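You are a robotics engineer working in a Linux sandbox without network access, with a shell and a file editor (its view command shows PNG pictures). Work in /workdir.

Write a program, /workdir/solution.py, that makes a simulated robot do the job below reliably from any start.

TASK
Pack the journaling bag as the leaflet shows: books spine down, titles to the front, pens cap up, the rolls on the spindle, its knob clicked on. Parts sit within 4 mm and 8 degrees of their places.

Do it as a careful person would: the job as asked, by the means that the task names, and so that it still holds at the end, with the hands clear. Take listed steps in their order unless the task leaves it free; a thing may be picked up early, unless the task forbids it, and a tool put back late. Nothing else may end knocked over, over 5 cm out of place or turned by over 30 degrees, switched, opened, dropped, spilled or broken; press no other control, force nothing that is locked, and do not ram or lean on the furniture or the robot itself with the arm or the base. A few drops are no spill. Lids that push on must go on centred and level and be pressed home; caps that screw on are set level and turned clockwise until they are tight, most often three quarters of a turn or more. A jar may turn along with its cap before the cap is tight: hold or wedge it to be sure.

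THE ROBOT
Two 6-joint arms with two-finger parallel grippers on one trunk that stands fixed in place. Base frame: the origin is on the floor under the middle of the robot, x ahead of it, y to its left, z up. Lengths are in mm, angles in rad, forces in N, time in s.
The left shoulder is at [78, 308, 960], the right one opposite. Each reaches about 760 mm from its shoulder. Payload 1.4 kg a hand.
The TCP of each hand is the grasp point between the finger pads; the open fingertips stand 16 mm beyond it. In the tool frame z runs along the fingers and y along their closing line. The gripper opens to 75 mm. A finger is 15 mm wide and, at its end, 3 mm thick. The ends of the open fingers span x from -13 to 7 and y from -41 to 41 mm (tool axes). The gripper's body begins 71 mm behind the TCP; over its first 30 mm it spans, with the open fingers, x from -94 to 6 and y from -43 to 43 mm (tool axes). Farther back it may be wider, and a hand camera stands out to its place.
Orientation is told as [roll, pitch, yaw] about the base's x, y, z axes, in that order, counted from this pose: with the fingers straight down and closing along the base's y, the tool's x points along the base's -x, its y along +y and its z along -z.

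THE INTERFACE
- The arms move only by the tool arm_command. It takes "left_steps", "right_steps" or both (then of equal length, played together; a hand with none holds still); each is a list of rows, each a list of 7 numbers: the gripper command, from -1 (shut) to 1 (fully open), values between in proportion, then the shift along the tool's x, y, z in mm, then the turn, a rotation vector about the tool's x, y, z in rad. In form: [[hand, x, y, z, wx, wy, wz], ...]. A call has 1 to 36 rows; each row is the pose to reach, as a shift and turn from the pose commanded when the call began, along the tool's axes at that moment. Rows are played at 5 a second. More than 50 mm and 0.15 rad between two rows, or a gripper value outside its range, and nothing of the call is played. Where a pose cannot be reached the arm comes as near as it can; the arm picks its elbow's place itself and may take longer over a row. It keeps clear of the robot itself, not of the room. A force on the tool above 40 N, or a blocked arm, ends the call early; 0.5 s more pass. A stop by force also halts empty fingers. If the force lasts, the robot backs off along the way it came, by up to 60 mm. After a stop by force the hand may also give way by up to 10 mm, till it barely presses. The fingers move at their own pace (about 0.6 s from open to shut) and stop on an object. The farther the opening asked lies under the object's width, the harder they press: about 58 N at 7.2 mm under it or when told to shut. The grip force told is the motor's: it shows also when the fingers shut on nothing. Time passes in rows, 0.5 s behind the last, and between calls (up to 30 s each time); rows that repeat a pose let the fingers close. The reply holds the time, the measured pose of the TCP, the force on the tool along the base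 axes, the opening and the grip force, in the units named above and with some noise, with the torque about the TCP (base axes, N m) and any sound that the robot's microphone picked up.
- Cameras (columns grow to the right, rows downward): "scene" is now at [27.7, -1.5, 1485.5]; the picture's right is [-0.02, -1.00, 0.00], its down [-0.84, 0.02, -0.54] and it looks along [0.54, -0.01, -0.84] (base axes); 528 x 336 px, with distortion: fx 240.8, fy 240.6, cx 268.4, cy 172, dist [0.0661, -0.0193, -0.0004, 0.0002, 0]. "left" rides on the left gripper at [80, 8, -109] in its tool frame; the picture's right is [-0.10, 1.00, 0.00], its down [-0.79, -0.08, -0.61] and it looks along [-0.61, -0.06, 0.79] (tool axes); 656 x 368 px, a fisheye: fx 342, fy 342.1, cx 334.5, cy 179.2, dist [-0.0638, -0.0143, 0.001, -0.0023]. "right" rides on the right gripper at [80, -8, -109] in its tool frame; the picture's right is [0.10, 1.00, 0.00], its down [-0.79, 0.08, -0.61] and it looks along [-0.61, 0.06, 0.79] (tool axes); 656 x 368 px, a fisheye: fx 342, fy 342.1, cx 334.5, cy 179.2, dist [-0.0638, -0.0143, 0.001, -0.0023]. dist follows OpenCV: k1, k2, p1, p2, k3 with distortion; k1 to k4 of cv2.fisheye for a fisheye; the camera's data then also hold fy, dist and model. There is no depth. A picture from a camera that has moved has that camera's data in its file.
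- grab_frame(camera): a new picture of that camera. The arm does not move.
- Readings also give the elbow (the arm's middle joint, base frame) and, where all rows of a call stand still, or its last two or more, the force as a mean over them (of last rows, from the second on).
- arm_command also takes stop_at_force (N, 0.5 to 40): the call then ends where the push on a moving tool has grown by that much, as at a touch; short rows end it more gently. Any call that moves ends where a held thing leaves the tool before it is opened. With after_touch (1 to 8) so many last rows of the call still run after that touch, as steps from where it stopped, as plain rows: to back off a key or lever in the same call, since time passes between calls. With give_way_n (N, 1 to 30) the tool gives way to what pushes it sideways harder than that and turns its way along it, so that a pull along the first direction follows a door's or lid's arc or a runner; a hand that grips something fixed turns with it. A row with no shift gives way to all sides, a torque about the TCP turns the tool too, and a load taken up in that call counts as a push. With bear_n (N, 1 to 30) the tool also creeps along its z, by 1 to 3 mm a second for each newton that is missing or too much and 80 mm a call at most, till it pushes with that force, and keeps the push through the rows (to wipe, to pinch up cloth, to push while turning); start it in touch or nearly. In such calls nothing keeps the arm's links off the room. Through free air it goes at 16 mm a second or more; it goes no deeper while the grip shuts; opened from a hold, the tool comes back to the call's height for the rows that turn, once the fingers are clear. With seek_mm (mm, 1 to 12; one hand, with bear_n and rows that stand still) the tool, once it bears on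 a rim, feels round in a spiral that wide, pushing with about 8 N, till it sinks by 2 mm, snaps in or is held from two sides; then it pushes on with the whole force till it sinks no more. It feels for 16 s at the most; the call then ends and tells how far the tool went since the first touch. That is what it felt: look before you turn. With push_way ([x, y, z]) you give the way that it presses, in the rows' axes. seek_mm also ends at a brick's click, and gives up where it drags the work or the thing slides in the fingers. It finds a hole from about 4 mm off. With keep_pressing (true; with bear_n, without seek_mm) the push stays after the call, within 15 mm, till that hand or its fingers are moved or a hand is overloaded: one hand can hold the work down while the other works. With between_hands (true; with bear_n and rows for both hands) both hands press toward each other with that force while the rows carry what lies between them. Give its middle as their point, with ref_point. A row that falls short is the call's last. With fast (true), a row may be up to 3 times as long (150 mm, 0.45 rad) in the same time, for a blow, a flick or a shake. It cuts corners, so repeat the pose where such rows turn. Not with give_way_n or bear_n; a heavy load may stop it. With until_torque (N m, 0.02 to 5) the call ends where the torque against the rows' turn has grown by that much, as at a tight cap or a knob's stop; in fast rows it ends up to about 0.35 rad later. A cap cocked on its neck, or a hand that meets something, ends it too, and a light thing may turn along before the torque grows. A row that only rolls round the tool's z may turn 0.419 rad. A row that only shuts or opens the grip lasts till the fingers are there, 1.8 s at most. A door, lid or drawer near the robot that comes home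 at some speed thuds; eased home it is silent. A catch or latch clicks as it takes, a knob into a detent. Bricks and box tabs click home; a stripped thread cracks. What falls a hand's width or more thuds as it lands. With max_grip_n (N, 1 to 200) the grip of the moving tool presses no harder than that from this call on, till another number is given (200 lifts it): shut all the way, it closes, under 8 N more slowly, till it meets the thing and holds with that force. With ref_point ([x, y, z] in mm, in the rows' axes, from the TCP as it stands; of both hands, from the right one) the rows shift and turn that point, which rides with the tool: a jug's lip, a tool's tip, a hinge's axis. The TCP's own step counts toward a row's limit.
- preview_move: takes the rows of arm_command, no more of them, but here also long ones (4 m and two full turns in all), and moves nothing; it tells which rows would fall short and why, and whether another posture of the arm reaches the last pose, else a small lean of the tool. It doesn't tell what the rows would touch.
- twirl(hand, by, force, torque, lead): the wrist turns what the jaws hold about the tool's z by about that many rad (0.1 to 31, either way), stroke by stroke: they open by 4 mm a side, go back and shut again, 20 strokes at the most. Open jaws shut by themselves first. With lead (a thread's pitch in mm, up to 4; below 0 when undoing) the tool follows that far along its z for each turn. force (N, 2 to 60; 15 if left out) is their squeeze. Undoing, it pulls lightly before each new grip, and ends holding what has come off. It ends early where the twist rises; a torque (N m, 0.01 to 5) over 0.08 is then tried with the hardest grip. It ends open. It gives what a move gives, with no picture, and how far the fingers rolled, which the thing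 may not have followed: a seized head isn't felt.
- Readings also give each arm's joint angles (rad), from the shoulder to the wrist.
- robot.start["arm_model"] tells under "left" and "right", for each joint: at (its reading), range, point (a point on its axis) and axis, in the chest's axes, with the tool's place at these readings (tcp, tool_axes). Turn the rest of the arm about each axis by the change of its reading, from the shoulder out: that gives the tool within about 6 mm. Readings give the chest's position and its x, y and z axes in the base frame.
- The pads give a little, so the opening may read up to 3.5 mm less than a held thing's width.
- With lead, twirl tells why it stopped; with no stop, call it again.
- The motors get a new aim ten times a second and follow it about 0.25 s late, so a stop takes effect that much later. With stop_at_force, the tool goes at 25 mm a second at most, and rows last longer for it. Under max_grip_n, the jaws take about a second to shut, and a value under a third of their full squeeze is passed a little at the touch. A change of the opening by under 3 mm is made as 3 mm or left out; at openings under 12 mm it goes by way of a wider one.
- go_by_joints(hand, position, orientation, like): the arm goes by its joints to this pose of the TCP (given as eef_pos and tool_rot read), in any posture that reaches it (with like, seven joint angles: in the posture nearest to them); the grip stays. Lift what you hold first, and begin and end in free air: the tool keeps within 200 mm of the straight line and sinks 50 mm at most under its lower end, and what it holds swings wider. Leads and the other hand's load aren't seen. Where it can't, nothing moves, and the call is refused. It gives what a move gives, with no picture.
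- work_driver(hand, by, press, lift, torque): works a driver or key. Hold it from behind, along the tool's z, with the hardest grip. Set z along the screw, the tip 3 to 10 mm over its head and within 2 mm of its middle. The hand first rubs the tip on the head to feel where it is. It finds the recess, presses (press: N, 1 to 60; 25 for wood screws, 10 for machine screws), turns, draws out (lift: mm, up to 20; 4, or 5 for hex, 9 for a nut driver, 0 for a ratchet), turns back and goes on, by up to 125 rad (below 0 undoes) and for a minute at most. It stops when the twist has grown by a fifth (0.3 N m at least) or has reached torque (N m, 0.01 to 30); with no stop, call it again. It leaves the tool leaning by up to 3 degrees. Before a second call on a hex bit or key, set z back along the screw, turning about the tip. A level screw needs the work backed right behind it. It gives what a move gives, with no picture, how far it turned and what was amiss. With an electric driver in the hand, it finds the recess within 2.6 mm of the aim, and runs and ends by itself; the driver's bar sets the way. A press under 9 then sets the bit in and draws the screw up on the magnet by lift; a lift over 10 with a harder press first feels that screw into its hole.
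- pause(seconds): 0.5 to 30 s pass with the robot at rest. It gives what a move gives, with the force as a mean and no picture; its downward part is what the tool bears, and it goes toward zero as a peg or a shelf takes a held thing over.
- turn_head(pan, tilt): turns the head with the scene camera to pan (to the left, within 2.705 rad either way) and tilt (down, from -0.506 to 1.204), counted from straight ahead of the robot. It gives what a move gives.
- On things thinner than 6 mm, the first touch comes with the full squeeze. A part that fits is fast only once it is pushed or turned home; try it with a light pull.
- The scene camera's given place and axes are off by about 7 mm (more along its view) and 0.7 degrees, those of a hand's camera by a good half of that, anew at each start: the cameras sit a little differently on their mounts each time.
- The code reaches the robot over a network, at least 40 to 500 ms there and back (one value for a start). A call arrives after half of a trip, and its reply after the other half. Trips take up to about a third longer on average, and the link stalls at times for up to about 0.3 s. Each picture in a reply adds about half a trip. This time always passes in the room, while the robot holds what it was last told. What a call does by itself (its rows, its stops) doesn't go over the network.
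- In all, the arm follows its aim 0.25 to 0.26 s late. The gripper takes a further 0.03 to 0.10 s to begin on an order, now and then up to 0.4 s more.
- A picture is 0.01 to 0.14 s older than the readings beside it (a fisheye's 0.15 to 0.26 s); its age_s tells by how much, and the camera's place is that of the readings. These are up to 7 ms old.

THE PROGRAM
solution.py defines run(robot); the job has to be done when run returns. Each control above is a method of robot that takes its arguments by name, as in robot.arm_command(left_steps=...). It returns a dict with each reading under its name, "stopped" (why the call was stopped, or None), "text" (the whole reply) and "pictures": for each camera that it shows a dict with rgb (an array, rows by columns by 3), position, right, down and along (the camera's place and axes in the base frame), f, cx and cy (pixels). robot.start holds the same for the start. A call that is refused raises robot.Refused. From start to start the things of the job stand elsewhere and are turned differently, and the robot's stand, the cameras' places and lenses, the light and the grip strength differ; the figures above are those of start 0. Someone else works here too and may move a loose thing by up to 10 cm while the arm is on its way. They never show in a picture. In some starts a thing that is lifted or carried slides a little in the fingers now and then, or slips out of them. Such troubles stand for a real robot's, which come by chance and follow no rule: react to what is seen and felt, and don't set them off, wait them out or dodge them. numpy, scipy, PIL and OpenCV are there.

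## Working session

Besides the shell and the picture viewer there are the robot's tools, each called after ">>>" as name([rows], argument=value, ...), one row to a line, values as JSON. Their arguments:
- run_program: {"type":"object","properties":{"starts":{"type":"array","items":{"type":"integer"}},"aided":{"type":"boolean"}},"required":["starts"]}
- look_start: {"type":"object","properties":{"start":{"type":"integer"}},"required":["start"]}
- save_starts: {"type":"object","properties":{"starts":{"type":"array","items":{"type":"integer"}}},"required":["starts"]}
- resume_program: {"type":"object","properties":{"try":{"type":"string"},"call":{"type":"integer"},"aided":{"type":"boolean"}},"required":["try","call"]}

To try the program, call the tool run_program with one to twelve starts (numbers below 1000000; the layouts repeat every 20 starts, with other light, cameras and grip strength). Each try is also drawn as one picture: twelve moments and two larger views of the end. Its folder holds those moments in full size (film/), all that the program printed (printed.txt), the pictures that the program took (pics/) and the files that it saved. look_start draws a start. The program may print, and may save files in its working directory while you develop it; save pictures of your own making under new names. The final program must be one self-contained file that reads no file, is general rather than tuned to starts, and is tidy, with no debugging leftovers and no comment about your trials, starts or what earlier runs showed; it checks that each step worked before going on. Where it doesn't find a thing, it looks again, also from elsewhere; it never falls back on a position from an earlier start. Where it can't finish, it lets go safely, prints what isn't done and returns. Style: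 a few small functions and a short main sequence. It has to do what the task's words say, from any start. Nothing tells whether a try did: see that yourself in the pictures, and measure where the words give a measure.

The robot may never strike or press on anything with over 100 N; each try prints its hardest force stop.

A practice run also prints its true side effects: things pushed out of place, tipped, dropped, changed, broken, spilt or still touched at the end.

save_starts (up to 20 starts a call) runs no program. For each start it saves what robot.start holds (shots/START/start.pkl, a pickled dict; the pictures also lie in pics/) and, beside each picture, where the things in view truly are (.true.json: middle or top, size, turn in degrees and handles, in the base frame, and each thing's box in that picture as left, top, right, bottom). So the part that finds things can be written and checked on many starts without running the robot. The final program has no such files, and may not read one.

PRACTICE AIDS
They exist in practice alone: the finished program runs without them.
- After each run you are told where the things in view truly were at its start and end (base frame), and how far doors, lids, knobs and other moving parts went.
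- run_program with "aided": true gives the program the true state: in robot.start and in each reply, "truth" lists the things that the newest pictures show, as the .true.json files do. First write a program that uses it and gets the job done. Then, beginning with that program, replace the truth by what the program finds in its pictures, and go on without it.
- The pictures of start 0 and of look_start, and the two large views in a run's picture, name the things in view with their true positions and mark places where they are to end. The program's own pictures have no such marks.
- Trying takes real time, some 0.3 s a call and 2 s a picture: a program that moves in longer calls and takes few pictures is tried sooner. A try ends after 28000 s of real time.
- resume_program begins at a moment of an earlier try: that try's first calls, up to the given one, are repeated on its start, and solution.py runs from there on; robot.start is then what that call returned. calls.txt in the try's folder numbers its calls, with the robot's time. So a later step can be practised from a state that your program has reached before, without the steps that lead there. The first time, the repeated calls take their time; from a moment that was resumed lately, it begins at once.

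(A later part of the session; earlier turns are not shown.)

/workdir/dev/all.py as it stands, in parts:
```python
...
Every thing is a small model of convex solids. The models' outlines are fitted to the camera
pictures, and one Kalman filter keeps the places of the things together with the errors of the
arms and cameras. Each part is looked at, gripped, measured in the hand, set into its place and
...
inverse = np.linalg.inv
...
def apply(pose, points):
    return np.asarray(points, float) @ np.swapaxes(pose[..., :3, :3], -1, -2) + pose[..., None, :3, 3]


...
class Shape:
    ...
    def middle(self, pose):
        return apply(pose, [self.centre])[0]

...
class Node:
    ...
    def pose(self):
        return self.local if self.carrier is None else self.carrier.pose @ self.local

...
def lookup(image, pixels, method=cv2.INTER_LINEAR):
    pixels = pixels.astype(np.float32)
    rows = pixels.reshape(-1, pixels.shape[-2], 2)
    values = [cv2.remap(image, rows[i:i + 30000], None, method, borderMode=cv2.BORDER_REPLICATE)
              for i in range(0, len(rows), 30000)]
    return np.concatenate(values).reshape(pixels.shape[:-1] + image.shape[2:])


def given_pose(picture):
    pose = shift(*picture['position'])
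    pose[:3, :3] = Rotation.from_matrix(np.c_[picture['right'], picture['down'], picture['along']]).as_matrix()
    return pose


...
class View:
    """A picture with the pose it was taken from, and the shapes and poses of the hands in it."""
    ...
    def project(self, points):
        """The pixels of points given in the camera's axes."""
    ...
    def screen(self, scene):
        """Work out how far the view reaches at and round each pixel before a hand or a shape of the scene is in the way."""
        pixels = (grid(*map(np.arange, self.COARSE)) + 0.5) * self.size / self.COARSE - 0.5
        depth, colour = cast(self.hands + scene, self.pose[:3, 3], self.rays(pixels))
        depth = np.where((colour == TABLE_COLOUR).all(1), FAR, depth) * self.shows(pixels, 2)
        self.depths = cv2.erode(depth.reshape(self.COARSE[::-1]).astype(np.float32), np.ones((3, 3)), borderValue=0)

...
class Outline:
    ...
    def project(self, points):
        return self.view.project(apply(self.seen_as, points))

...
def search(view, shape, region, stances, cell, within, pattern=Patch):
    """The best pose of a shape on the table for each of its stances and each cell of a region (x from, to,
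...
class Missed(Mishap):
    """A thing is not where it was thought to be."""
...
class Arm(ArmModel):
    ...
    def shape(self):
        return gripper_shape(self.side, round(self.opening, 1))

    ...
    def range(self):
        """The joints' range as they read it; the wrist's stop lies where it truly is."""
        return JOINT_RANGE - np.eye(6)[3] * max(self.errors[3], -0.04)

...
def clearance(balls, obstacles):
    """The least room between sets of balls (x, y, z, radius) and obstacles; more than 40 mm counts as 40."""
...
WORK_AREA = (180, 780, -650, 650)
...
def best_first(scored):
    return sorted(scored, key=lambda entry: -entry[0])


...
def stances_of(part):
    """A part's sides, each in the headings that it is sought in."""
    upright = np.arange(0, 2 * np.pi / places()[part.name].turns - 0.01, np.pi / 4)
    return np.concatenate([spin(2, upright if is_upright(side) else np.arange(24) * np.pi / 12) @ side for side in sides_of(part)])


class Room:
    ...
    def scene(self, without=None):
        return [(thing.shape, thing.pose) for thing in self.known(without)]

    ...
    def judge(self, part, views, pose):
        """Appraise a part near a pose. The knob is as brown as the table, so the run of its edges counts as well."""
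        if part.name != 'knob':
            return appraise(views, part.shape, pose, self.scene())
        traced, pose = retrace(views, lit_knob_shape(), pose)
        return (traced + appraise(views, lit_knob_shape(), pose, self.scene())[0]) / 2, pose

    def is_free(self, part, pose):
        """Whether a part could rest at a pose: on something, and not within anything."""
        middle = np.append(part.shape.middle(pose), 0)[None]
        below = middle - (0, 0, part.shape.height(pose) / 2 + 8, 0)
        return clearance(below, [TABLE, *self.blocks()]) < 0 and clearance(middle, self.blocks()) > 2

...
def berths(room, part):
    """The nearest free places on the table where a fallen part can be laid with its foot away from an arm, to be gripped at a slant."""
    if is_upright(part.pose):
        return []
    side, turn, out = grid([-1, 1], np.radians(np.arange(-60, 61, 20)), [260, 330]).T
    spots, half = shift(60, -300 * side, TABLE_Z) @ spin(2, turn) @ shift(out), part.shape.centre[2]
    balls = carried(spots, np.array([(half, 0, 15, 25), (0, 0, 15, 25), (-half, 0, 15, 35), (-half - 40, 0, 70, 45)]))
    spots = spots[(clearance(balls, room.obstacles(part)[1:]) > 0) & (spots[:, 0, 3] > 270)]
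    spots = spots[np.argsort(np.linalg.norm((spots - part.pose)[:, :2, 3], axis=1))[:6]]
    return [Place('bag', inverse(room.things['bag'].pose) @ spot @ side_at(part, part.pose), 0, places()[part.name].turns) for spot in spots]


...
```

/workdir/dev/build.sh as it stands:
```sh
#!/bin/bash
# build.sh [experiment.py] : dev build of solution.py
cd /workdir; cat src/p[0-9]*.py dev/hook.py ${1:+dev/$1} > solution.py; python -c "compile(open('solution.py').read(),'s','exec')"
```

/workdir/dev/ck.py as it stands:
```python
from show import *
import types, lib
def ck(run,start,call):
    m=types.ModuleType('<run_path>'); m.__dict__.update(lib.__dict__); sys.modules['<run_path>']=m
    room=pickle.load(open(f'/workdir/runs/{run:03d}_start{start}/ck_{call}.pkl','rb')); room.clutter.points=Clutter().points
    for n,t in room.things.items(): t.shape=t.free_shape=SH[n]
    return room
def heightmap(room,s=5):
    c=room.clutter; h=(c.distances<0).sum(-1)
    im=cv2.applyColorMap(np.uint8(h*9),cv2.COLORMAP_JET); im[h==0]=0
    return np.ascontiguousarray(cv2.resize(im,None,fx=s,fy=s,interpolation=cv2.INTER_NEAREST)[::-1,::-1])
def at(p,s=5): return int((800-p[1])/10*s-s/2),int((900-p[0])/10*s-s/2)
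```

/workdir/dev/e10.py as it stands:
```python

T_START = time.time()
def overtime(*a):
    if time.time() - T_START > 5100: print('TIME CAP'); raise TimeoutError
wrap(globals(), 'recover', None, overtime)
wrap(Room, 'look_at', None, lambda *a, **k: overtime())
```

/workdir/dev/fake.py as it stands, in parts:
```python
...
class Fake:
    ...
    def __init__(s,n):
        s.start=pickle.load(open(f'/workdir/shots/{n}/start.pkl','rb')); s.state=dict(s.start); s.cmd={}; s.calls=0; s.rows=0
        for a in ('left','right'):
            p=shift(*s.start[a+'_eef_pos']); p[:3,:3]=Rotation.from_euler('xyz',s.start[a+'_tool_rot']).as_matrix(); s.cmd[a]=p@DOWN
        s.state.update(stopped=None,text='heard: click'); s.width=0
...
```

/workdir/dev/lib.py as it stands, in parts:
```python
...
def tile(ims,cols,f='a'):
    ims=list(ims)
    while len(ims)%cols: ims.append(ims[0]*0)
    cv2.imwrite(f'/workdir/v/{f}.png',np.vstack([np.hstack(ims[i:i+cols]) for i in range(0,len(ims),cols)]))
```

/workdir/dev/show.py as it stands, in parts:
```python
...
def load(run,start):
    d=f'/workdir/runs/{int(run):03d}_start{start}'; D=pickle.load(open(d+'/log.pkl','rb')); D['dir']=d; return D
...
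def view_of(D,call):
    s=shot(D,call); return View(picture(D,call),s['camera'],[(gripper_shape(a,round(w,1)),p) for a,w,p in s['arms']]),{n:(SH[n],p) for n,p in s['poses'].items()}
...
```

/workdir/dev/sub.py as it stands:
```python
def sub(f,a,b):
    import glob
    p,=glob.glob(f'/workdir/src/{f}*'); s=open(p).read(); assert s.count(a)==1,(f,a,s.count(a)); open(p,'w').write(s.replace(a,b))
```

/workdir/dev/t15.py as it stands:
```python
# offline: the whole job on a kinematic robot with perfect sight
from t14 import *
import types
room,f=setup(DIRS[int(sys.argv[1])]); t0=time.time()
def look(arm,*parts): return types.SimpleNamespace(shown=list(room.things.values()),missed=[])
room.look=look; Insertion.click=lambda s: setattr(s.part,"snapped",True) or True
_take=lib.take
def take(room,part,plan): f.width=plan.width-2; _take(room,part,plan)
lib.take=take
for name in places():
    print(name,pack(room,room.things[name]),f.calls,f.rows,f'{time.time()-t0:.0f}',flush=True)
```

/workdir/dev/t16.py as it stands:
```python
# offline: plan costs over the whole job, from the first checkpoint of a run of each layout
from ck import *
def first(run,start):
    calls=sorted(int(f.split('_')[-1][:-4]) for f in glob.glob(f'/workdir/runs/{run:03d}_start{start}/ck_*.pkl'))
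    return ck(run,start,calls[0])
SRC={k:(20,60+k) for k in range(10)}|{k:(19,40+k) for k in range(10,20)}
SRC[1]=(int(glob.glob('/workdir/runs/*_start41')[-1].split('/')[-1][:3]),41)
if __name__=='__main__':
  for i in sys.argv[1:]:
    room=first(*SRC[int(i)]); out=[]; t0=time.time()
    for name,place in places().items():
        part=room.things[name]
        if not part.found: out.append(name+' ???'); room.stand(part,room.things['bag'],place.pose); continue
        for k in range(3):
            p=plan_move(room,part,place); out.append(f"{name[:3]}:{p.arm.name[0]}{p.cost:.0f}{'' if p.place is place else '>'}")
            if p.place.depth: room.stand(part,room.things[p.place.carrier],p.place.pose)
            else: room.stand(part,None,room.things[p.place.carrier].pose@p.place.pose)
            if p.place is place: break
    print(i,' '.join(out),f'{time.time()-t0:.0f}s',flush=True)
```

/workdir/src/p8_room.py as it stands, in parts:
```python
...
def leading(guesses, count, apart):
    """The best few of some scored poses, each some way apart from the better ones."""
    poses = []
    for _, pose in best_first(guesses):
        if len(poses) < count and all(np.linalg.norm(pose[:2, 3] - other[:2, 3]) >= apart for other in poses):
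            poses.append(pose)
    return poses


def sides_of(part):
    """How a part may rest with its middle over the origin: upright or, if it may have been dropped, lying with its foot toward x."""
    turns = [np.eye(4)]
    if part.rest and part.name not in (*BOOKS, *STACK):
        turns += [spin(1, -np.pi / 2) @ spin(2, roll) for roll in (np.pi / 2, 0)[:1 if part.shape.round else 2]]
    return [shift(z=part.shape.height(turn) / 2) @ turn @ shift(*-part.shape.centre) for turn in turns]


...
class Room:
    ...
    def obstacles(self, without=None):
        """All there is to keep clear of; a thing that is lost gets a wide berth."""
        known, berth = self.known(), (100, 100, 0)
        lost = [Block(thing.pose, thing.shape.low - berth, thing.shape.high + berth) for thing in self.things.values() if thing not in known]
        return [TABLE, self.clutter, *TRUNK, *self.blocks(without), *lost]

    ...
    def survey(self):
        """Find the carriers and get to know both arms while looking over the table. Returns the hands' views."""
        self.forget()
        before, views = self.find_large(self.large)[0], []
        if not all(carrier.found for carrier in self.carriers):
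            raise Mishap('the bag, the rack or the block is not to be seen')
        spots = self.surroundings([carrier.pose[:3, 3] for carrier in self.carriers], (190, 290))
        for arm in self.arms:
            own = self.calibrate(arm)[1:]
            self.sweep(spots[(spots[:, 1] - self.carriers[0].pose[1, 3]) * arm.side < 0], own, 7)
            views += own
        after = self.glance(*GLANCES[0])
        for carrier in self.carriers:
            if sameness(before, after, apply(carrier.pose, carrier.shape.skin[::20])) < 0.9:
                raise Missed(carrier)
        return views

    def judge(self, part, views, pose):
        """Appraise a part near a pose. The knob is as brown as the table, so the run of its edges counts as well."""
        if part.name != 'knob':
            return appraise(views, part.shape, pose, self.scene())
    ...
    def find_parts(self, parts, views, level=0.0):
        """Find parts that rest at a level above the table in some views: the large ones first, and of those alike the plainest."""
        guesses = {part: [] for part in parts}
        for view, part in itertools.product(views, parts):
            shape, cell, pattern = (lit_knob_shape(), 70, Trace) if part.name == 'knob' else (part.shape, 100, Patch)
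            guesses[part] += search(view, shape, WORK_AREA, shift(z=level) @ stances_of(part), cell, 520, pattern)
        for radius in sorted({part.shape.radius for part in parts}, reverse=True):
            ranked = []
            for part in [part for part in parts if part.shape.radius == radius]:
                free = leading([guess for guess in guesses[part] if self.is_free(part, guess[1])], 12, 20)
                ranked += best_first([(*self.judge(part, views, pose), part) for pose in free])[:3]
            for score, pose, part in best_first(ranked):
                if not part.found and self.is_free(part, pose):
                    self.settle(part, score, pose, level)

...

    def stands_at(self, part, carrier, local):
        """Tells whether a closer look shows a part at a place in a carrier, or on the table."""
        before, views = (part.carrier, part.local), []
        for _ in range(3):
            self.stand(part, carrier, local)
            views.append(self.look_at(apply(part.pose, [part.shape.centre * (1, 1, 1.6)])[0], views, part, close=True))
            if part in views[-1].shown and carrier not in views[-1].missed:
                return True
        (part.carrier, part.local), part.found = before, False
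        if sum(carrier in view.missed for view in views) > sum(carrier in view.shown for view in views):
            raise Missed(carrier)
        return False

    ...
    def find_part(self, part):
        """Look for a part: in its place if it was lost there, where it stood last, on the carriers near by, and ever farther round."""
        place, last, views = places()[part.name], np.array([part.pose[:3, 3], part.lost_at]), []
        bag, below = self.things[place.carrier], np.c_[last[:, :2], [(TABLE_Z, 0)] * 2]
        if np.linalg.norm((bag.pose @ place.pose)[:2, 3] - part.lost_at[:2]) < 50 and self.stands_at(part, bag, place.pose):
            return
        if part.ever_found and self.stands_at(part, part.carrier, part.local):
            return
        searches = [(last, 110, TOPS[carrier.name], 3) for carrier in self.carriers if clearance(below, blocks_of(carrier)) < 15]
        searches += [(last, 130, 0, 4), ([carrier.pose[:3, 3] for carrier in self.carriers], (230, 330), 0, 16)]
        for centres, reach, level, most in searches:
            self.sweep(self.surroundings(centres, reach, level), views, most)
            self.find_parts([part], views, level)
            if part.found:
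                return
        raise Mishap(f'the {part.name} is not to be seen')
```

```bash
cd /workdir; sed -n '/PACKED travel/,$p' runs/026_start214/notes.txt | cut -c1-170 | grep -v "push\|slide" | head -120
```

```text
[143] PACKED travel journal [-0.8 -1.4 -0.1] [-0.1  0.1]
[143] PLAN correction roller right 5.1 w12 [ 2.1 -0.  70.7] [-0.3  0.  -1. ] bag [-40.  -53.8]
[146]   look r bag:0.52/770/1.2 block:0.55/78/0.3 correc:0.00/0/0.0 ink pa:0.53/115/4.1
[146] MISHAP the correction roller is not where it was
[150]   look r bag:0.47/696/2.1 block:0.32/190/7.1 correc:0.46/216/0.4 ink pa:0.44/210/1.0
[150] PLAN correction roller right 4.8 w12 [ 2.1 -0.  70.7] [-0.3  0.  -1. ] bag [-40.  -53.8]
[152]   look r bag:0.50/796/0.9 block:0.59/69/0.1 correc:0.00/0/0.0 ink pa:0.51/120/0.3
[154]   look r bag:0.55/751/0.7 correc:0.00/0/0.0
[157]   look r bag:0.54/570/1.5 correc:0.00/0/0.0
[160]   look r bag:0.56/739/0.3 correc:0.00/0/0.0
[163]   look r bag:0.54/858/0.7 correc:0.00/0/0.0
[163] taken 11.2 [-1.9 -0.  -3.6 -0.  -6.9  0. ]
[164] DROP at [625.9 -18.  864.6]
[165] TEXT heard: thud
[166] MISHAP dropped on purpose
[168] ===== correction roller
[170]   look r bag:0.44/660/1.7 block:0.33/232/6.7 correc:0.07/131/18.8 ink pa:0.43/197/0.3
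[172]   look r bag:0.50/1247/2.0 block:0.59/399/0.6 correc:0.06/75/11.1 leafle:0.46>0.55/200/3.7 ink pa:0.41>0.46/82/0.2
[176]   look r bag:0.49/2630/1.6 rack:0.28>0.58/215/3.8 block:0.27/318/2.0 correc:0.08>0.12/247/23.2
[179]   look r bag:0.60/1602/1.9 block:0.62/349/0.7
[182]   look r bag:0.57/2187/1.0 rack:0.39>0.43/730/1.8 block:0.52/116/0.3 teal r:0.37/167/1.6 black :0.48/209/0.4 knob:0.30/69/8.3
[184]   look r bag:0.49/1902/2.2 block:0.52/766/1.8 ink pa:0.54/127/0.5
[184]   appraise 3 40 0.46 [579.4  11.5]
[184]   appraise 3 40 0.31 [578.6  62.4]
[184] found correction roller [579.4  11.5] -88.0
[184] PLAN correction roller left 39.3 w12 [ 6.9 -0.  67. ] [-0.9  0.  -0.5] bag [-40.  -53.8]
[184] FAILED correction roller [619.4  65.3 731.5] [-68.  -70.1]
[184] PLAN red pen right 1.3 w13 [ -3.   -0.8 107.4] [ 0.4  0.1 -0.9] bag [-110.   -27.9]
[187]   look r block:0.57/343/1.4 red pe:0.53/257/0.7 leafle:0.58/410/0.5 peg st:0.36>0.41/82/0.3
[189]   look r block:0.60/671/0.9 red pe:0.51/438/0.8 leafle:0.61/240/0.5 peg st:0.41/74/0.2 ink pa:0.51/187/0.5
[193]   look r block:0.61/386/0.8 red pe:0.44/351/2.1 leafle:0.70/320/0.3 peg st:0.37/88/3.6 ink pa:0.47/92/0.3
[193] taken 11.4 [ 0.1  0.   0.4  0.1  0.4 -0.1]
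[194] DROP at [ 385.3 -266.2  859.4]
[195] TEXT heard: thud, thud
[196] TEXT heard: thud
[196] MISHAP dropped on purpose
[198] ===== red pen
[200]   look r bag:0.54/886/1.3 rack:0.53/157/0.8 block:0.55/251/0.3 red pe:0.12>0.14/252/3.7 leafle:0.74/397/1.1 teal r:0.38>0.44/91/5.8 black :0.58/96/0.2 ink pa:0.48/8
[202]   look r block:0.54/389/0.6 red pe:0.08/202/2.8 leafle:0.55/463/1.0 peg st:0.53/116/0.3
[205]   look r bag:0.48/1499/0.5 rack:0.52/231/1.0 block:0.63/661/0.5 red pe:0.13/197/0.1 ink pa:0.48/92/0.5
[207]   look r bag:0.50/1199/0.5 block:0.61/831/0.5 ink pa:0.64/75/0.2
[210]   look r bag:0.52/1400/0.5 block:0.57/942/0.6 black :0.49/104/0.1 ink pa:0.41/137/0.3
[212]   look r bag:0.46/1196/1.1 rack:0.45>0.52/62/2.5 block:0.52/831/0.7 peg st:0.64/200/1.1 ink pa:0.42>0.52/125/0.6
[212]   appraise 3 68 0.29 [ 542.  -264.4]
[212]   appraise 3 68 0.27 [ 546.  -371.2]
[214]   look r bag:0.48/1748/1.4 rack:0.58/313/1.0 block:0.61/158/0.2 teal r:0.34>0.45/104/6.6 cream :0.30>0.41/74/4.8 black :0.47>0.51/93/1.8 ink pa:0.41>0.50/112/1.0
[216]   look r bag:0.40/201/0.8 block:0.55/305/0.3 leafle:0.63/502/1.5 peg st:0.63/212/0.1 ink pa:0.48/155/0.2
[216] MISSING red pen [ 486.4 -291.5] -88.0
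[216]   appraise 3 68 0.28 [ 646.6 -322. ]
[216]   appraise 3 68 0.35 [ 308.  -444.5]
[218]   look r block:0.46/172/2.5 leafle:0.50/972/1.9 peg st:0.44/176/1.1
[220]   look r leafle:0.66/1132/3.1 peg st:0.51/165/1.8
[223]   look r bag:0.49/590/2.8 block:0.50/782/0.8 correc:0.46/95/6.5 ink pa:0.20>0.25/195/1.4
[223]   appraise 1 68 0.31 [ 647.2 -323. ]
[225]   look r bag:0.55/592/1.6 block:0.54/553/1.3 leafle:0.60/227/0.3 peg st:0.58/130/0.1 ink pa:0.48/107/0.1
[225]   appraise 1 68 0.29 [ 648.4 -319.6]
[225] MISSING red pen [ 486.4 -292.1] -88.0
[229]   look l rack:0.43/966/2.8 teal r:0.55/404/6.1 cream :0.41/316/1.6 black :0.50/349/0.9
[231]   look l bag:0.54/976/1.5 rack:0.66/1012/1.5
[235]   look r block:0.49/466/2.8 leafle:0.68/421/1.8 peg st:0.59/153/0.3 ink pa:0.33>0.43/180/1.2
[238]   look r bag:0.52/1643/1.7 block:0.62/199/0.2
[241]   look r bag:0.60/1446/0.8 rack:0.52/1384/1.8 teal r:0.36>0.39/265/2.6
[245]   look l bag:0.56/480/0.8 rack:0.68/1706/1.5
[248]   look l black :0.42/184/0.9 knob:0.43/113/1.8
[251]   look r bag:0.56/521/2.4 block:0.44/342/0.7 leafle:0.78/702/1.7 peg st:0.49/212/0.5
[253]   look r block:0.61/787/1.9 leafle:0.58/398/1.4 peg st:0.60/222/0.1
[256]   look r bag:0.52/935/2.9 rack:0.56/1000/0.7 teal r:0.42>0.45/160/1.2 cream :0.42/149/1.2
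[256]   appraise 13 68 0.27 [570.6 588.9]
[256]   appraise 13 68 0.29 [ 648.2 -322.9]
[258]   look r bag:0.58/683/1.4 block:0.52/712/0.1 correc:0.42/95/2.8 ink pa:0.35/185/0.1
[258]   appraise 1 68 0.30 [ 647.2 -322.6]
[260]   look r bag:0.52/629/1.0 block:0.53/573/0.7 leafle:0.61/220/0.2 peg st:0.52/123/0.0 ink pa:0.43>0.50/132/1.0
[260]   appraise 1 68 0.29 [ 648.1 -319.8]
[264]   look l knob:0.39/176/0.8
[264]   appraise 1 68 0.27 [568.9 591.3]
[267]   look l teal r:0.55/258/2.6 black :0.60/238/1.2 knob:0.50/130/0.6
[267]   appraise 1 68 0.28 [573.3 588. ]
[267] MISSING red pen [ 486.7 -292.2] -88.0
[267] MISHAP the red pen is not to be seen
[272]   look r bag:0.49/1962/2.2 rack:0.58/364/1.1 block:0.61/420/0.8 red pe:0.10>0.16/304/14.0 teal r:0.36>0.39/101/1.7 cream :0.38>0.45/84/3.2 black :0.48/107/0.1 ink p
[274]   look r bag:0.44/950/1.1 rack:0.46>0.50/71/2.3 block:0.60/431/0.5 red pe:0.10/234/0.2 teal r:0.34/68/6.5 black :0.48/65/0.1 ink pa:0.34>0.43/103/1.0
[276]   look r bag:0.42/312/0.9 block:0.51/142/0.5 red pe:0.10/222/5.6 leafle:0.60/604/0.9 peg st:0.54/124/0.1 ink pa:0.38>0.44/102/1.4
[278]   look r bag:0.47/1206/1.6 block:0.61/833/0.3 ink pa:0.55/77/0.1
[280]   look r bag:0.48/1328/1.8 block:0.58/1000/0.3 ink pa:0.41/114/0.7
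[280]   appraise 2 68 0.28 [ 524.5 -251.8]
[282]   look r bag:0.49/668/0.5 rack:0.58/123/0.7 block:0.43>0.46/262/0.2 leafle:0.82/137/0.7 teal r:0.40/88/3.5 black :0.52/104/0.3 ink pa:0.44>0.50/147/0.6
Traceback (most recent call last):
  File "solution.py", line 2194, in run
    try: globals().get('experiment', _run)(spy)
         ~~~~~~~~~~~~~~~~~~~~~~~~~~~~~~~~~^^^^^
  File "solution.py", line 2222, in experiment
    topple(room, room.things[name]); print(name, pack_all(room, [name]), flush=True)
                                                 ~~~~~~~~^^^^^^^^^^^^^^
  File "solution.py", line 2083, in pack_all
    if name in STACK and set(left) & set(STACK) or not pack(room, room.things[name]):
                                                       ~~~~^^^^^^^^^^^^^^^^^^^^^^^^^
  File "solution.py", line 2140, in new
    r = old(*a, **k)
  File "solution.py", line 2043, in pack
    room.find_again(part)
    ~~~~~~~~~~~~~~~^^^^^^
  File "solution.py", line 1626, in find_again
    (self.find_part if thing is part else self.find_carrier)(thing)
    ~~~~~~~~~~~~~~~~~~~~~~~~~~~~~~~~~~~~~~~~~~~~~~~~~~~~~~~~^^^^^^^
  File "solution.py", line 1649, in find_part
    self.find_parts([part], views, level)
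    ~~~~~~~~~~~~~~~^^^^^^^^^^^^^^^^^^^^^^
  File "solution.py", line 2140, in new
    r = old(*a, **k)
  File "solution.py", line 1587, in find_parts
    self.settle(part, score, pose, level)
    ~~~~~~~~~~~^^^^^^^^^^^^^^^^^^^^^^^^^^
  File "solution.py", line 1593, in settle
    views.append(self.look_at(part.shape.middle(pose), views, close=True))
                 ~~~~~~~~~~~~^^^^^^^^^^^^^^^^^^^^^^^^^^^^^^^^^^^^^^^^^^^^
  File "solution.py", line 2139, in new
    if before: before(*a, **k)
               ~~~~~~^^^^^^^^^
  File "solution.py", line 2203, in <lambda>
    wrap(Room, 'look_at', None, lambda *a, **k: overtime())
```

```bash
cd /workdir/dev; export OMP_NUM_THREADS=1 OPENBLAS_NUM_THREADS=1; rm -f ../v/a.png; python show.py 26 218 3 0.75 139 141 143 145 147 160 171 173 175 -n
```

```text
(no output)
```

View /workdir/v/a.png

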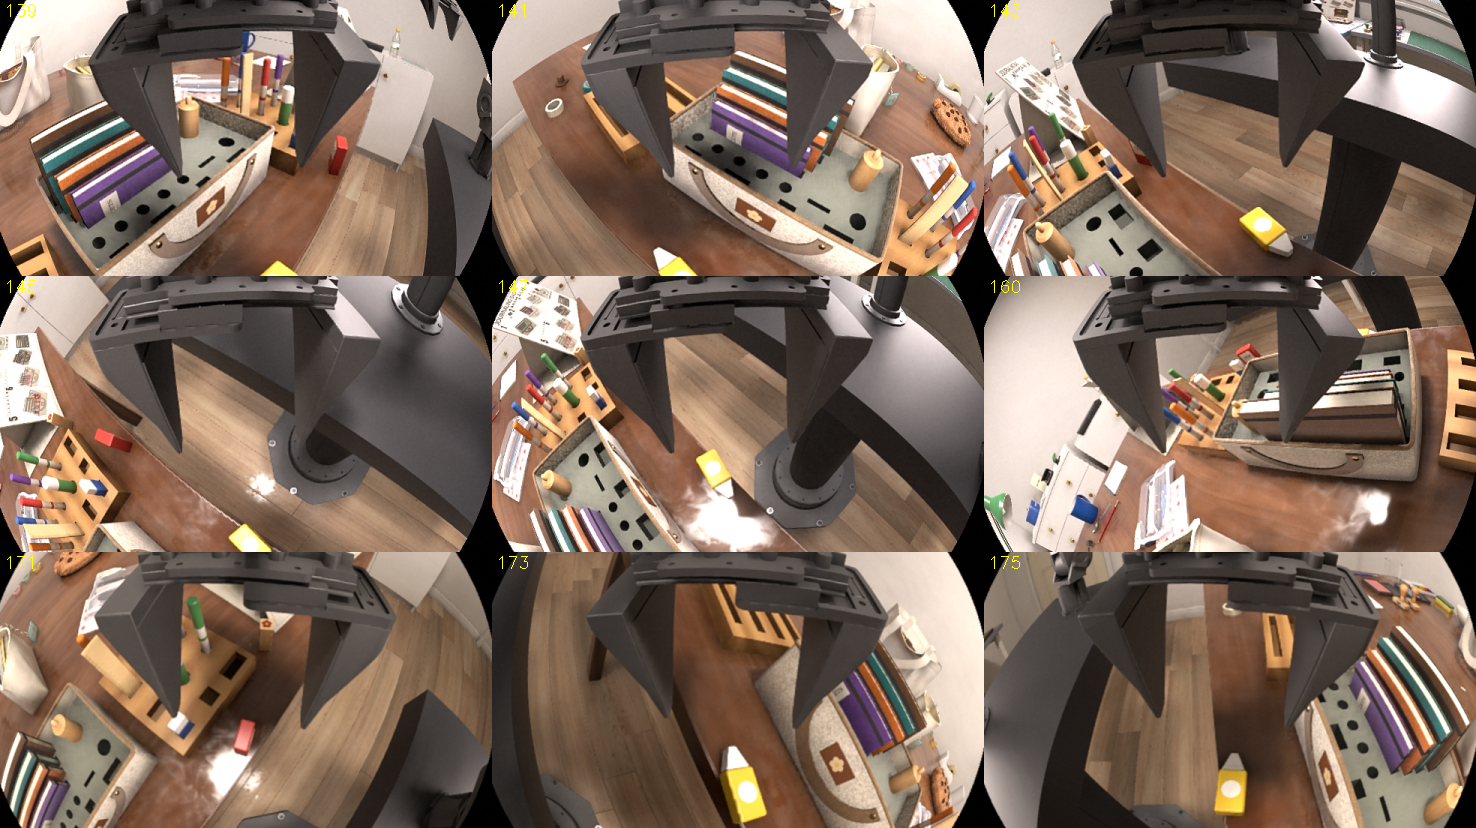

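```bash
cd /workdir/dev; export OMP_NUM_THREADS=1 OPENBLAS_NUM_THREADS=1
cat > s88.py <<'EOF'
from ck import *
run,start,call,name,tx,ty=int(sys.argv[1]),int(sys.argv[2]),int(sys.argv[3]),sys.argv[4],float(sys.argv[5]),float(sys.argv[6])
room=ck(run,start,call); D=load(run,start); part=room.things[name]; views=[]
for c in map(int,sys.argv[7:]):
    v,sc=view_of(D,c); v.screen(room.scene()); views.append(v)
    t0=time.time(); G=best_first(search(v,part.shape,WORK_AREA,stances_of(part),100,520)); 
    near=[(k,round(s,2),part.shape.middle(p).round(),room.is_free(part,p)) for k,(s,p) in enumerate(G) if np.linalg.norm(part.shape.middle(p)[:2]-(tx,ty))<15][:3]
    print(c,f'{time.time()-t0:.1f}s',len(G),[(round(s,2),part.shape.middle(p)[:2].round()) for s,p in G[:3]],near)
    for k,*_ in near: print('    ',room.judge(part,views[-1:],G[k][1])[0],room.judge(part,views,G[k][1])[0])
EOF
python s88.py 26 218 137 'correction roller' 323 -20 143 145 147
cat > s89.py <<'EOF'
from lib import *
ims=[]
for n in range(20):
    S=pickle.load(open(f'/workdir/shots/{n}/start.pkl','rb')); p=S['pictures']['scene']; v=View(p,given_pose(p),[])
    X,Y=np.meshgrid(np.arange(520,200,-2.),np.arange(400,-400,-2.5),indexing='ij'); px=v.project(apply(inverse(v.pose),np.stack([X,Y,0*X+750],-1)))
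    im=np.ascontiguousarray(lookup(np.asarray(p['rgb']),px)[...,::-1])
    for x in (300,350): cv2.line(im,(0,(520-x)//2),(319,(520-x)//2),(0,255,255),1)
    cv2.putText(im,str(n),(4,16),0,.55,(0,255,0),2); ims.append(im)
tile(ims,4)
EOF
rm -f ../v/a.png; python s89.py
```

```text
143 6.3s 936 [(np.float32(0.46), array([332., -22.])), (np.float32(0.46), array([330., -21.])), (np.float32(0.42), array([326., -42.]))] [(0, np.float32(0.46), array([332., -22., 758.]), np.True_), (1, np.float32(0.46), array([330., -21., 758.]), np.True_), (4, np.float32(0.38), array([330., -21., 758.]), np.True_)]
     0.5158912868095002 0.5085470888182005
     0.5165828674837528 0.5100518204589264
     0.4858934921063093 0.5223090934724154
145 6.3s 884 [(np.float32(0.37), array([313., -40.])), (np.float32(0.35), array([ 380., -219.])), (np.float32(0.32), array([ 380., -220.]))] [(4, np.float32(0.3), array([315., -32., 786.]), np.True_), (87, np.float32(0.17), array([317., -20., 764.]), np.True_), (104, np.float32(0.17), array([317.,  -9., 764.]), np.True_)]
     0.2288102896422908 0.16662304548467216
     0.21195958853777327 0.2717167981806783
     0.21124466696532637 0.12128884674583909
147 6.9s 936 [(np.float32(0.34), array([330., -23.])), (np.float32(0.32), array([338., -18.])), (np.float32(0.31), array([339., -19.]))] [(0, np.float32(0.34), array([330., -23., 758.]), np.True_), (3, np.float32(0.31), array([325., -15., 764.]), np.True_), (4, np.float32(0.3), array([330., -23., 758.]), np.True_)]
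     0.38504101001928026 0.45923444350126563
     0.20653045630329306 0.2408389748734478
     0.38867795683887196 0.44469823917299633
```

View /workdir/v/a.png

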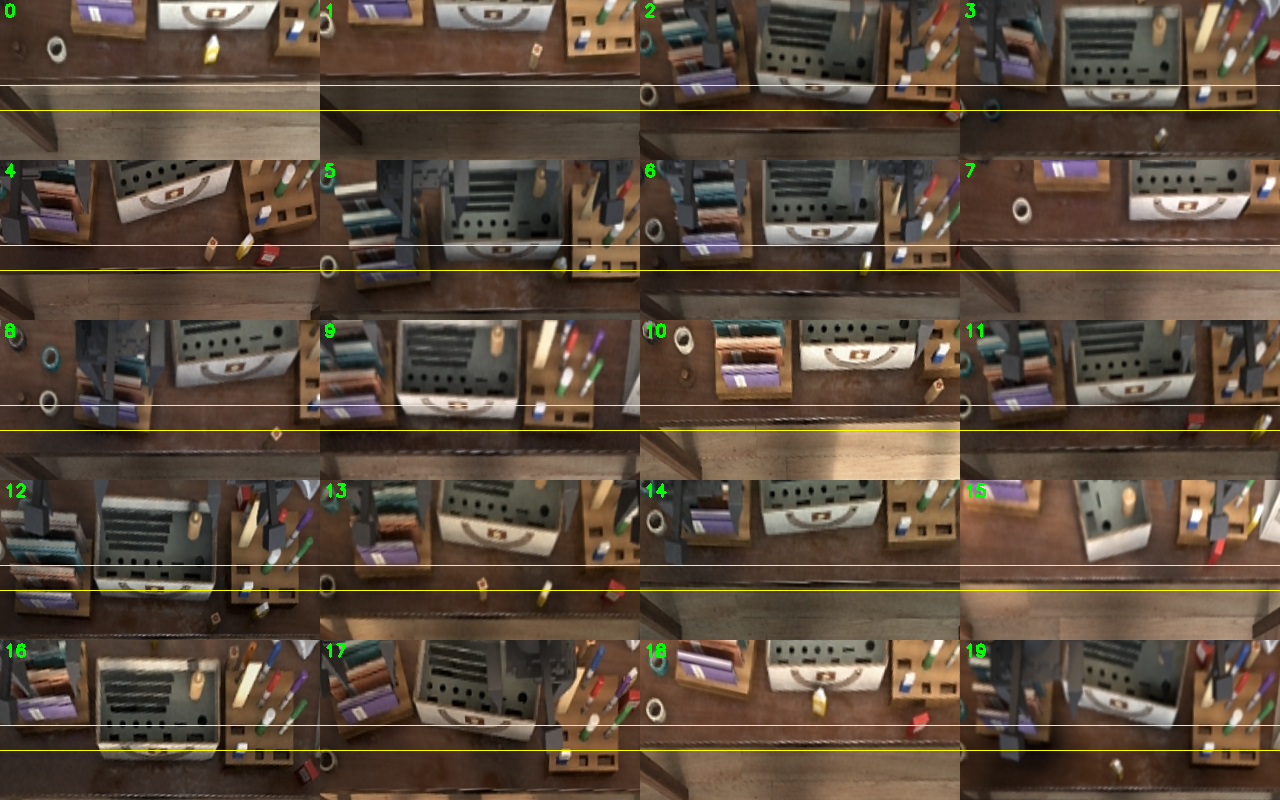

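```bash
cd /workdir/dev; export OMP_NUM_THREADS=1 OPENBLAS_NUM_THREADS=1
cat > /tmp/f5.py <<'EOF'
from sub import sub
sub('p8','''    """The best few of some scored poses, each some way apart from the better ones."""''','''    """The best few of some scored poses, each some way apart from the better ones, or pointing another way."""''')
sub('p8','''np.linalg.norm(pose[:2, 3] - other[:2, 3]) >= apart''','''np.linalg.norm((pose - other)[:3, 2:] * (50, 1)) >= apart''')
sub('p8','''if self.is_free(part, guess[1])], 12, 20)''','''if self.is_free(part, guess[1])], 12 * len(sides_of(part)), 20)''')
sub('p8','''    def stands_at(self, part, carrier, local):
        """Tells whether a closer look shows a part at a place in a carrier, or on the table."""
        before, views = (part.carrier, part.local), []
''','''    def stands_at(self, part, carrier, local, taken):
        """Tells whether a closer look shows a part at a place in a carrier, or on the table. If not, adds to the views taken."""
        before, views = (part.carrier, part.local), []
''')
sub('p8','''            raise Missed(carrier)
        return False
''','''            raise Missed(carrier)
        for view in views:
            view.screen(self.scene())
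        taken += views
        return False
''')
sub('p8','self.stands_at(part, bag, place.pose)','self.stands_at(part, bag, place.pose, views)')
sub('p8','self.stands_at(part, part.carrier, part.local)','self.stands_at(part, part.carrier, part.local, views)')
sub('p9','[260, 330]).T','[280, 350, 420, 490]).T')
sub('p9','''    spots = spots[(clearance(balls, room.obstacles(part)[1:]) > 0) & (spots[:, 0, 3] > 270)]
''','''    front = min(apply(carrier.pose, carrier.shape.skin)[:, 0].min() for carrier in room.carriers)      # the table reaches this far
    spots = spots[(clearance(balls, room.obstacles(part)[1:]) > 0) & (spots[:, 0, 3] > front)]
''')
EOF
PYTHONPATH=. python /tmp/f5.py; sed -n '/def stands_at/,$p' ../src/p8_room.py
cat > s90.py <<'EOF'
from ck import *
run,start,call,name=int(sys.argv[1]),int(sys.argv[2]),int(sys.argv[3]),sys.argv[4]
room=ck(run,start,call); D=load(run,start); part=room.things[name]; views=[]
for c in map(int,sys.argv[5:]):
    v,sc=view_of(D,c); v.screen(room.scene()); views.append(v)
room.settle=lambda part,score,pose,level: print(round(score,2),part.shape.middle(pose),pose[:3,2])
t0=time.time(); room.find_parts([part],views); print(time.time()-t0)
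EOF
(python s90.py 26 218 137 'correction roller' 145 147 > /tmp/a.txt & python s90.py 26 218 208 'red pen' 210 212 214 216 219 221 223 > /tmp/b.txt; wait); cat /tmp/a.txt /tmp/b.txt
```

```text
    def stands_at(self, part, carrier, local, taken):
        """Tells whether a closer look shows a part at a place in a carrier, or on the table. If not, adds to the views taken."""
        before, views = (part.carrier, part.local), []
        for _ in range(3):
            self.stand(part, carrier, local)
            views.append(self.look_at(apply(part.pose, [part.shape.centre * (1, 1, 1.6)])[0], views, part, close=True))
            if part in views[-1].shown and carrier not in views[-1].missed:
                return True
        (part.carrier, part.local), part.found = before, False
        if sum(carrier in view.missed for view in views) > sum(carrier in view.shown for view in views):
            raise Missed(carrier)
        for view in views:
            view.screen(self.scene())
        taken += views
        return False

    def find_again(self, part):
        """Find those of the carriers and a part that are missing."""
        self.just_found = []
        missing = [thing for thing in (*self.carriers, part) if not thing.found]
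        for thing in missing:
            (self.find_part if thing is part else self.find_carrier)(thing)
        self.just_found = missing

    def find_carrier(self, carrier):
        """Find a carrier with the head. If a hand doesn't see it there too, the arms are not known as well as was thought."""
        self.find_large([carrier])
        if not carrier.found or carrier not in self.look_at(carrier.pose[:3, 3] + (0, 0, 50)).shown:
            for arm in self.arms if carrier.found else ():
                self.belief.loosen(arm.slots, 0.2 * arm.SPREAD)
            raise Mishap(f'the {carrier.name} is not to be seen', carrier)

    def find_part(self, part):
        """Look for a part: in its place if it was lost there, where it stood last, on the carriers near by, and ever farther round."""
        place, last, views = places()[part.name], np.array([part.pose[:3, 3], part.lost_at]), []
        bag, below = self.things[place.carrier], np.c_[last[:, :2], [(TABLE_Z, 0)] * 2]
        if np.linalg.norm((bag.pose @ place.pose)[:2, 3] - part.lost_at[:2]) < 50 and self.stands_at(part, bag, place.pose, views):
            return
        if part.ever_found and self.stands_at(part, part.carrier, part.local, views):
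            return
        searches = [(last, 110, TOPS[carrier.name], 3) for carrier in self.carriers if clearance(below, blocks_of(carrier)) < 15]
        searches += [(last, 130, 0, 4), ([carrier.pose[:3, 3] for carrier in self.carriers], (230, 330), 0, 16)]
        for centres, reach, level, most in searches:
            self.sweep(self.surroundings(centres, reach, level), views, most)
            self.find_parts([part], views, level)
            if part.found:
                return
        raise Mishap(f'the {part.name} is not to be seen')
0.37 [330.86 -20.67 757.2 ] [0.2  0.98 0.  ]
0.26 [325.61 -45.42 757.58] [-0.2  -0.98  0.  ]
0.22 [331.86 -17.44 786.14] [-0.  0.  1.]
18.362385749816895
0.32 [ 702.12 -263.94  756.2 ] [0.7  0.71 0.  ]
0.23 [ 642.91 -457.56  756.1 ] [ 0.7  -0.71  0.  ]
0.23 [ 344.91 -203.38  756.14] [ 1.    0.01 -0.  ]
45.78351902961731
```

```bash
cd /workdir/dev; export OMP_NUM_THREADS=1 OPENBLAS_NUM_THREADS=1
cat > /tmp/f6.py <<'EOF'
from sub import sub
sub('p8','''    def stands_at(self, part, carrier, local, taken):
        """Tells whether a closer look shows a part at a place in a carrier, or on the table. If not, adds to the views taken."""
''','''    def stands_at(self, part, carrier, local):
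        """Tells whether a closer look shows a part at a place in a carrier, or on the table."""
''')
sub('p8','''        for view in views:
            view.screen(self.scene())
        taken += views
''','')
sub('p8','self.stands_at(part, bag, place.pose, views)','self.stands_at(part, bag, place.pose)')
sub('p8','self.stands_at(part, part.carrier, part.local, views)','self.stands_at(part, part.carrier, part.local)')
EOF
PYTHONPATH=. python /tmp/f6.py; diff -r /tmp/src_024 ../src | grep -c '^[<>]'
(timeout 280 python t16.py 0 1 2 3 4 5 6 7 8 9 > /tmp/a.txt 2>&1 &  timeout 280 python t16.py 10 11 12 13 14 15 16 17 18 19 > /tmp/b.txt 2>&1; wait); cat /tmp/a.txt /tmp/b.txt
```

```text
231
0 tic:r1 poc:r4 ske:r6 tra:l6 tea:l9> tea:r4 cre:r2 bla:l8> bla:r3 kno:l5> kno:r1 era:r1 cor:r1 peg:r3 ink:r3 pas:r1 rul:r1 red:r1 ora:r1 gre:r1 blu:r1 pur:r1 24s
1 tic:l1 poc:l4 ske:l6 tra:l9 tea:l2 cre:l2 bla:l2 kno:l2 era:r2 cor:r10 peg:r1 ink:r9> ink:l3 pas:r1 rul:r1 red:r2 ora:r3 gre:r2 blu:r2 pur:r1 26s
2 tic:l1 poc:l3 ske:l3 tra:l3 tea:l2 cre:l2 bla:l2 kno:l1 era:r1 cor:r1 peg:r2 ink:r3 pas:r1 rul:r1 red:r1 ora:r1 gre:r1 blu:r1 pur:r1 15s
3 tic:l1 poc:l3 ske:l3 tra:l3 tea:l1 cre:l1 bla:l2 kno:l1 era:r1 cor:l1 peg:r4 ink:r2 pas:r1 rul:r1 red:r1 ora:r1 gre:r1 blu:r1 pur:r1 17s
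4 tic:l1 poc:l3 ske:l4 tra:l3 tea:l2 cre:l2 black roll ??? kno:l2 era:r2 cor:r1 peg:r1 ink:r1 pas:r1 rul:r1 red:r1 ora:r2 gre:r2 blu:r2 pur:r1 15s
5 tic:l1 poc:l3 ske:l3 tra:l3 tea:l2 cre:l2 bla:l2 kno:l1 era:r2 cor:r2 peg:r1 ink:r2 pas:r1 rul:r1 red:r1 ora:r1 gre:r1 blu:r1 pur:r1 16s
6 tic:l1 poc:l3 ske:l3 tra:l3 tea:l2 cre:l2 bla:l2 kno:l1 era:r1 cor:r1 peg:r1 ink:r2 pas:r1 rul:r1 red:r1 ora:r1 gre:r1 blu:r1 pur:r1 16s
7 tic:r2 poc:r4 ske:l6 tra:l5 tea:l10> tea:r4 cre:r2 bla:l9> bla:r4 kno:r3 era:r1 cor:r6 peg:r4 ink:r2 pas:r1 rul:r1 red:r1 ora:r1 gre:r1 blu:r2 pur:r1 21s
8 tic:r1 poc:r3 ske:r4 tra:r3 tea:l8> tea:r3 cre:r2 bla:l10> bla:r3 kno:l3 era:r1 cor:r1 peg:r1 ink:r1 pas:r1 rul:r1 red:r1 ora:r1 gre:r1 blu:r1 pur:r1 19s
9 tic:l1 poc:l3 ske:l3 tra:l3 tea:l2 cre:l1 bla:l1 kno:l1 era:l1 cor:l3 peg:r1 ink:r6 pas:r1 rul:r1 red:r2 ora:r2 gre:r1 blu:r2 pur:r1 16s
10 tic:r1 poc:r3 ske:r4 tra:r4 tea:l8> tea:r3 cre:l8> cre:r3 bla:l8> bla:r3 kno:l2 era:r1 cor:r3 peg:r1 ink:r3 pas:r1 rul:r1 red:r1 ora:r1 gre:r1 blu:r1 pur:r1 24s
11 tic:l1 poc:l3 ske:l3 tra:l3 tea:l2 cre:l2 bla:l2 kno:l1 era:r1 cor:r1 peg:r1 ink:r2 pas:r1 rul:r1 red:r1 ora:r1 gre:r1 blu:r1 pur:r1 17s
12 tic:l1 poc:l3 ske:l3 tra:l3 tea:l1 cre:l1 bla:l2 kno:l1 era:r2 cor:r2 peg:r1 ink:r7 pas:r1 rul:r1 red:r1 ora:r1 gre:r1 blu:r1 pur:r1 19s
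13 tic:l1 poc:l3 ske:l5 tra:l3 tea:l2 cre:l2 bla:l2 kno:l2 era:r1 cor:r1 peg:r1 ink:r1 pas:r1 rul:r1 red:r1 ora:r1 gre:r1 blu:r1 pur:r1 15s
14 tic:l1 poc:l3 ske:l4 tra:l4 tea:l2 cre:l2 bla:l2 kno:l2 era:r1 cor:r6 peg:r3 ink:r7 pas:r1 rul:r1 red:r1 ora:r1 gre:r1 blu:r1 pur:r1 19s
15 tic:l1 poc:l3 ske:l4 tra:l6 tea:l1 cre:l1 bla:l1 kno:l1 era:l2 cor:r3 peg:r4 ink:r4 pas:r1 rul:r1 red:l4 ora:r4 gre:r3 blu:r2 pur:r2 15s
16 tic:l1 poc:l3 ske:l3 tra:l3 tea:l1 cre:l1 bla:l1 kno:l1 era:r2 cor:r4 peg:r2 ink:r1 pas:r1 rul:r1 red:r1 ora:r1 gre:r1 blu:r1 pur:r1 17s
17 tic:l1 poc:l3 ske:l3 tra:l3 tea:l1 cre:l1 bla:l1 kno:l1 era:r2 cor:r2 peg:r1 ink:r2 pas:r1 rul:r1 red:r1 ora:r1 gre:r1 blu:r1 pur:r1 17s
18 tic:l1 poc:l4 ske:l5 tra:l6 tea:l2 cre:l2 bla:l2 knob ??? era:r1 cor:r2 peg:r1 ink:r1 pas:r1 rul:r1 red:r1 ora:r2 gre:r1 blu:r2 pur:r1 16s
19 tic:l1 poc:l3 ske:l4 tra:l3 tea:l2 cre:l1 bla:l2 kno:l1 era:r2 cor:l1 peg:r2 ink:r2 pas:r1 rul:r1 red:r1 ora:r2 gre:r1 blu:r1 pur:r1 17s
```

```bash
cd /workdir/dev; export OMP_NUM_THREADS=1 OPENBLAS_NUM_THREADS=1; ./build.sh e10.py; rm -rf /tmp/src_027; cp -r ../src /tmp/src_027; timeout 300 python t15.py 3 | tail -1
```

```text
purple pen True 230 2605 33
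```

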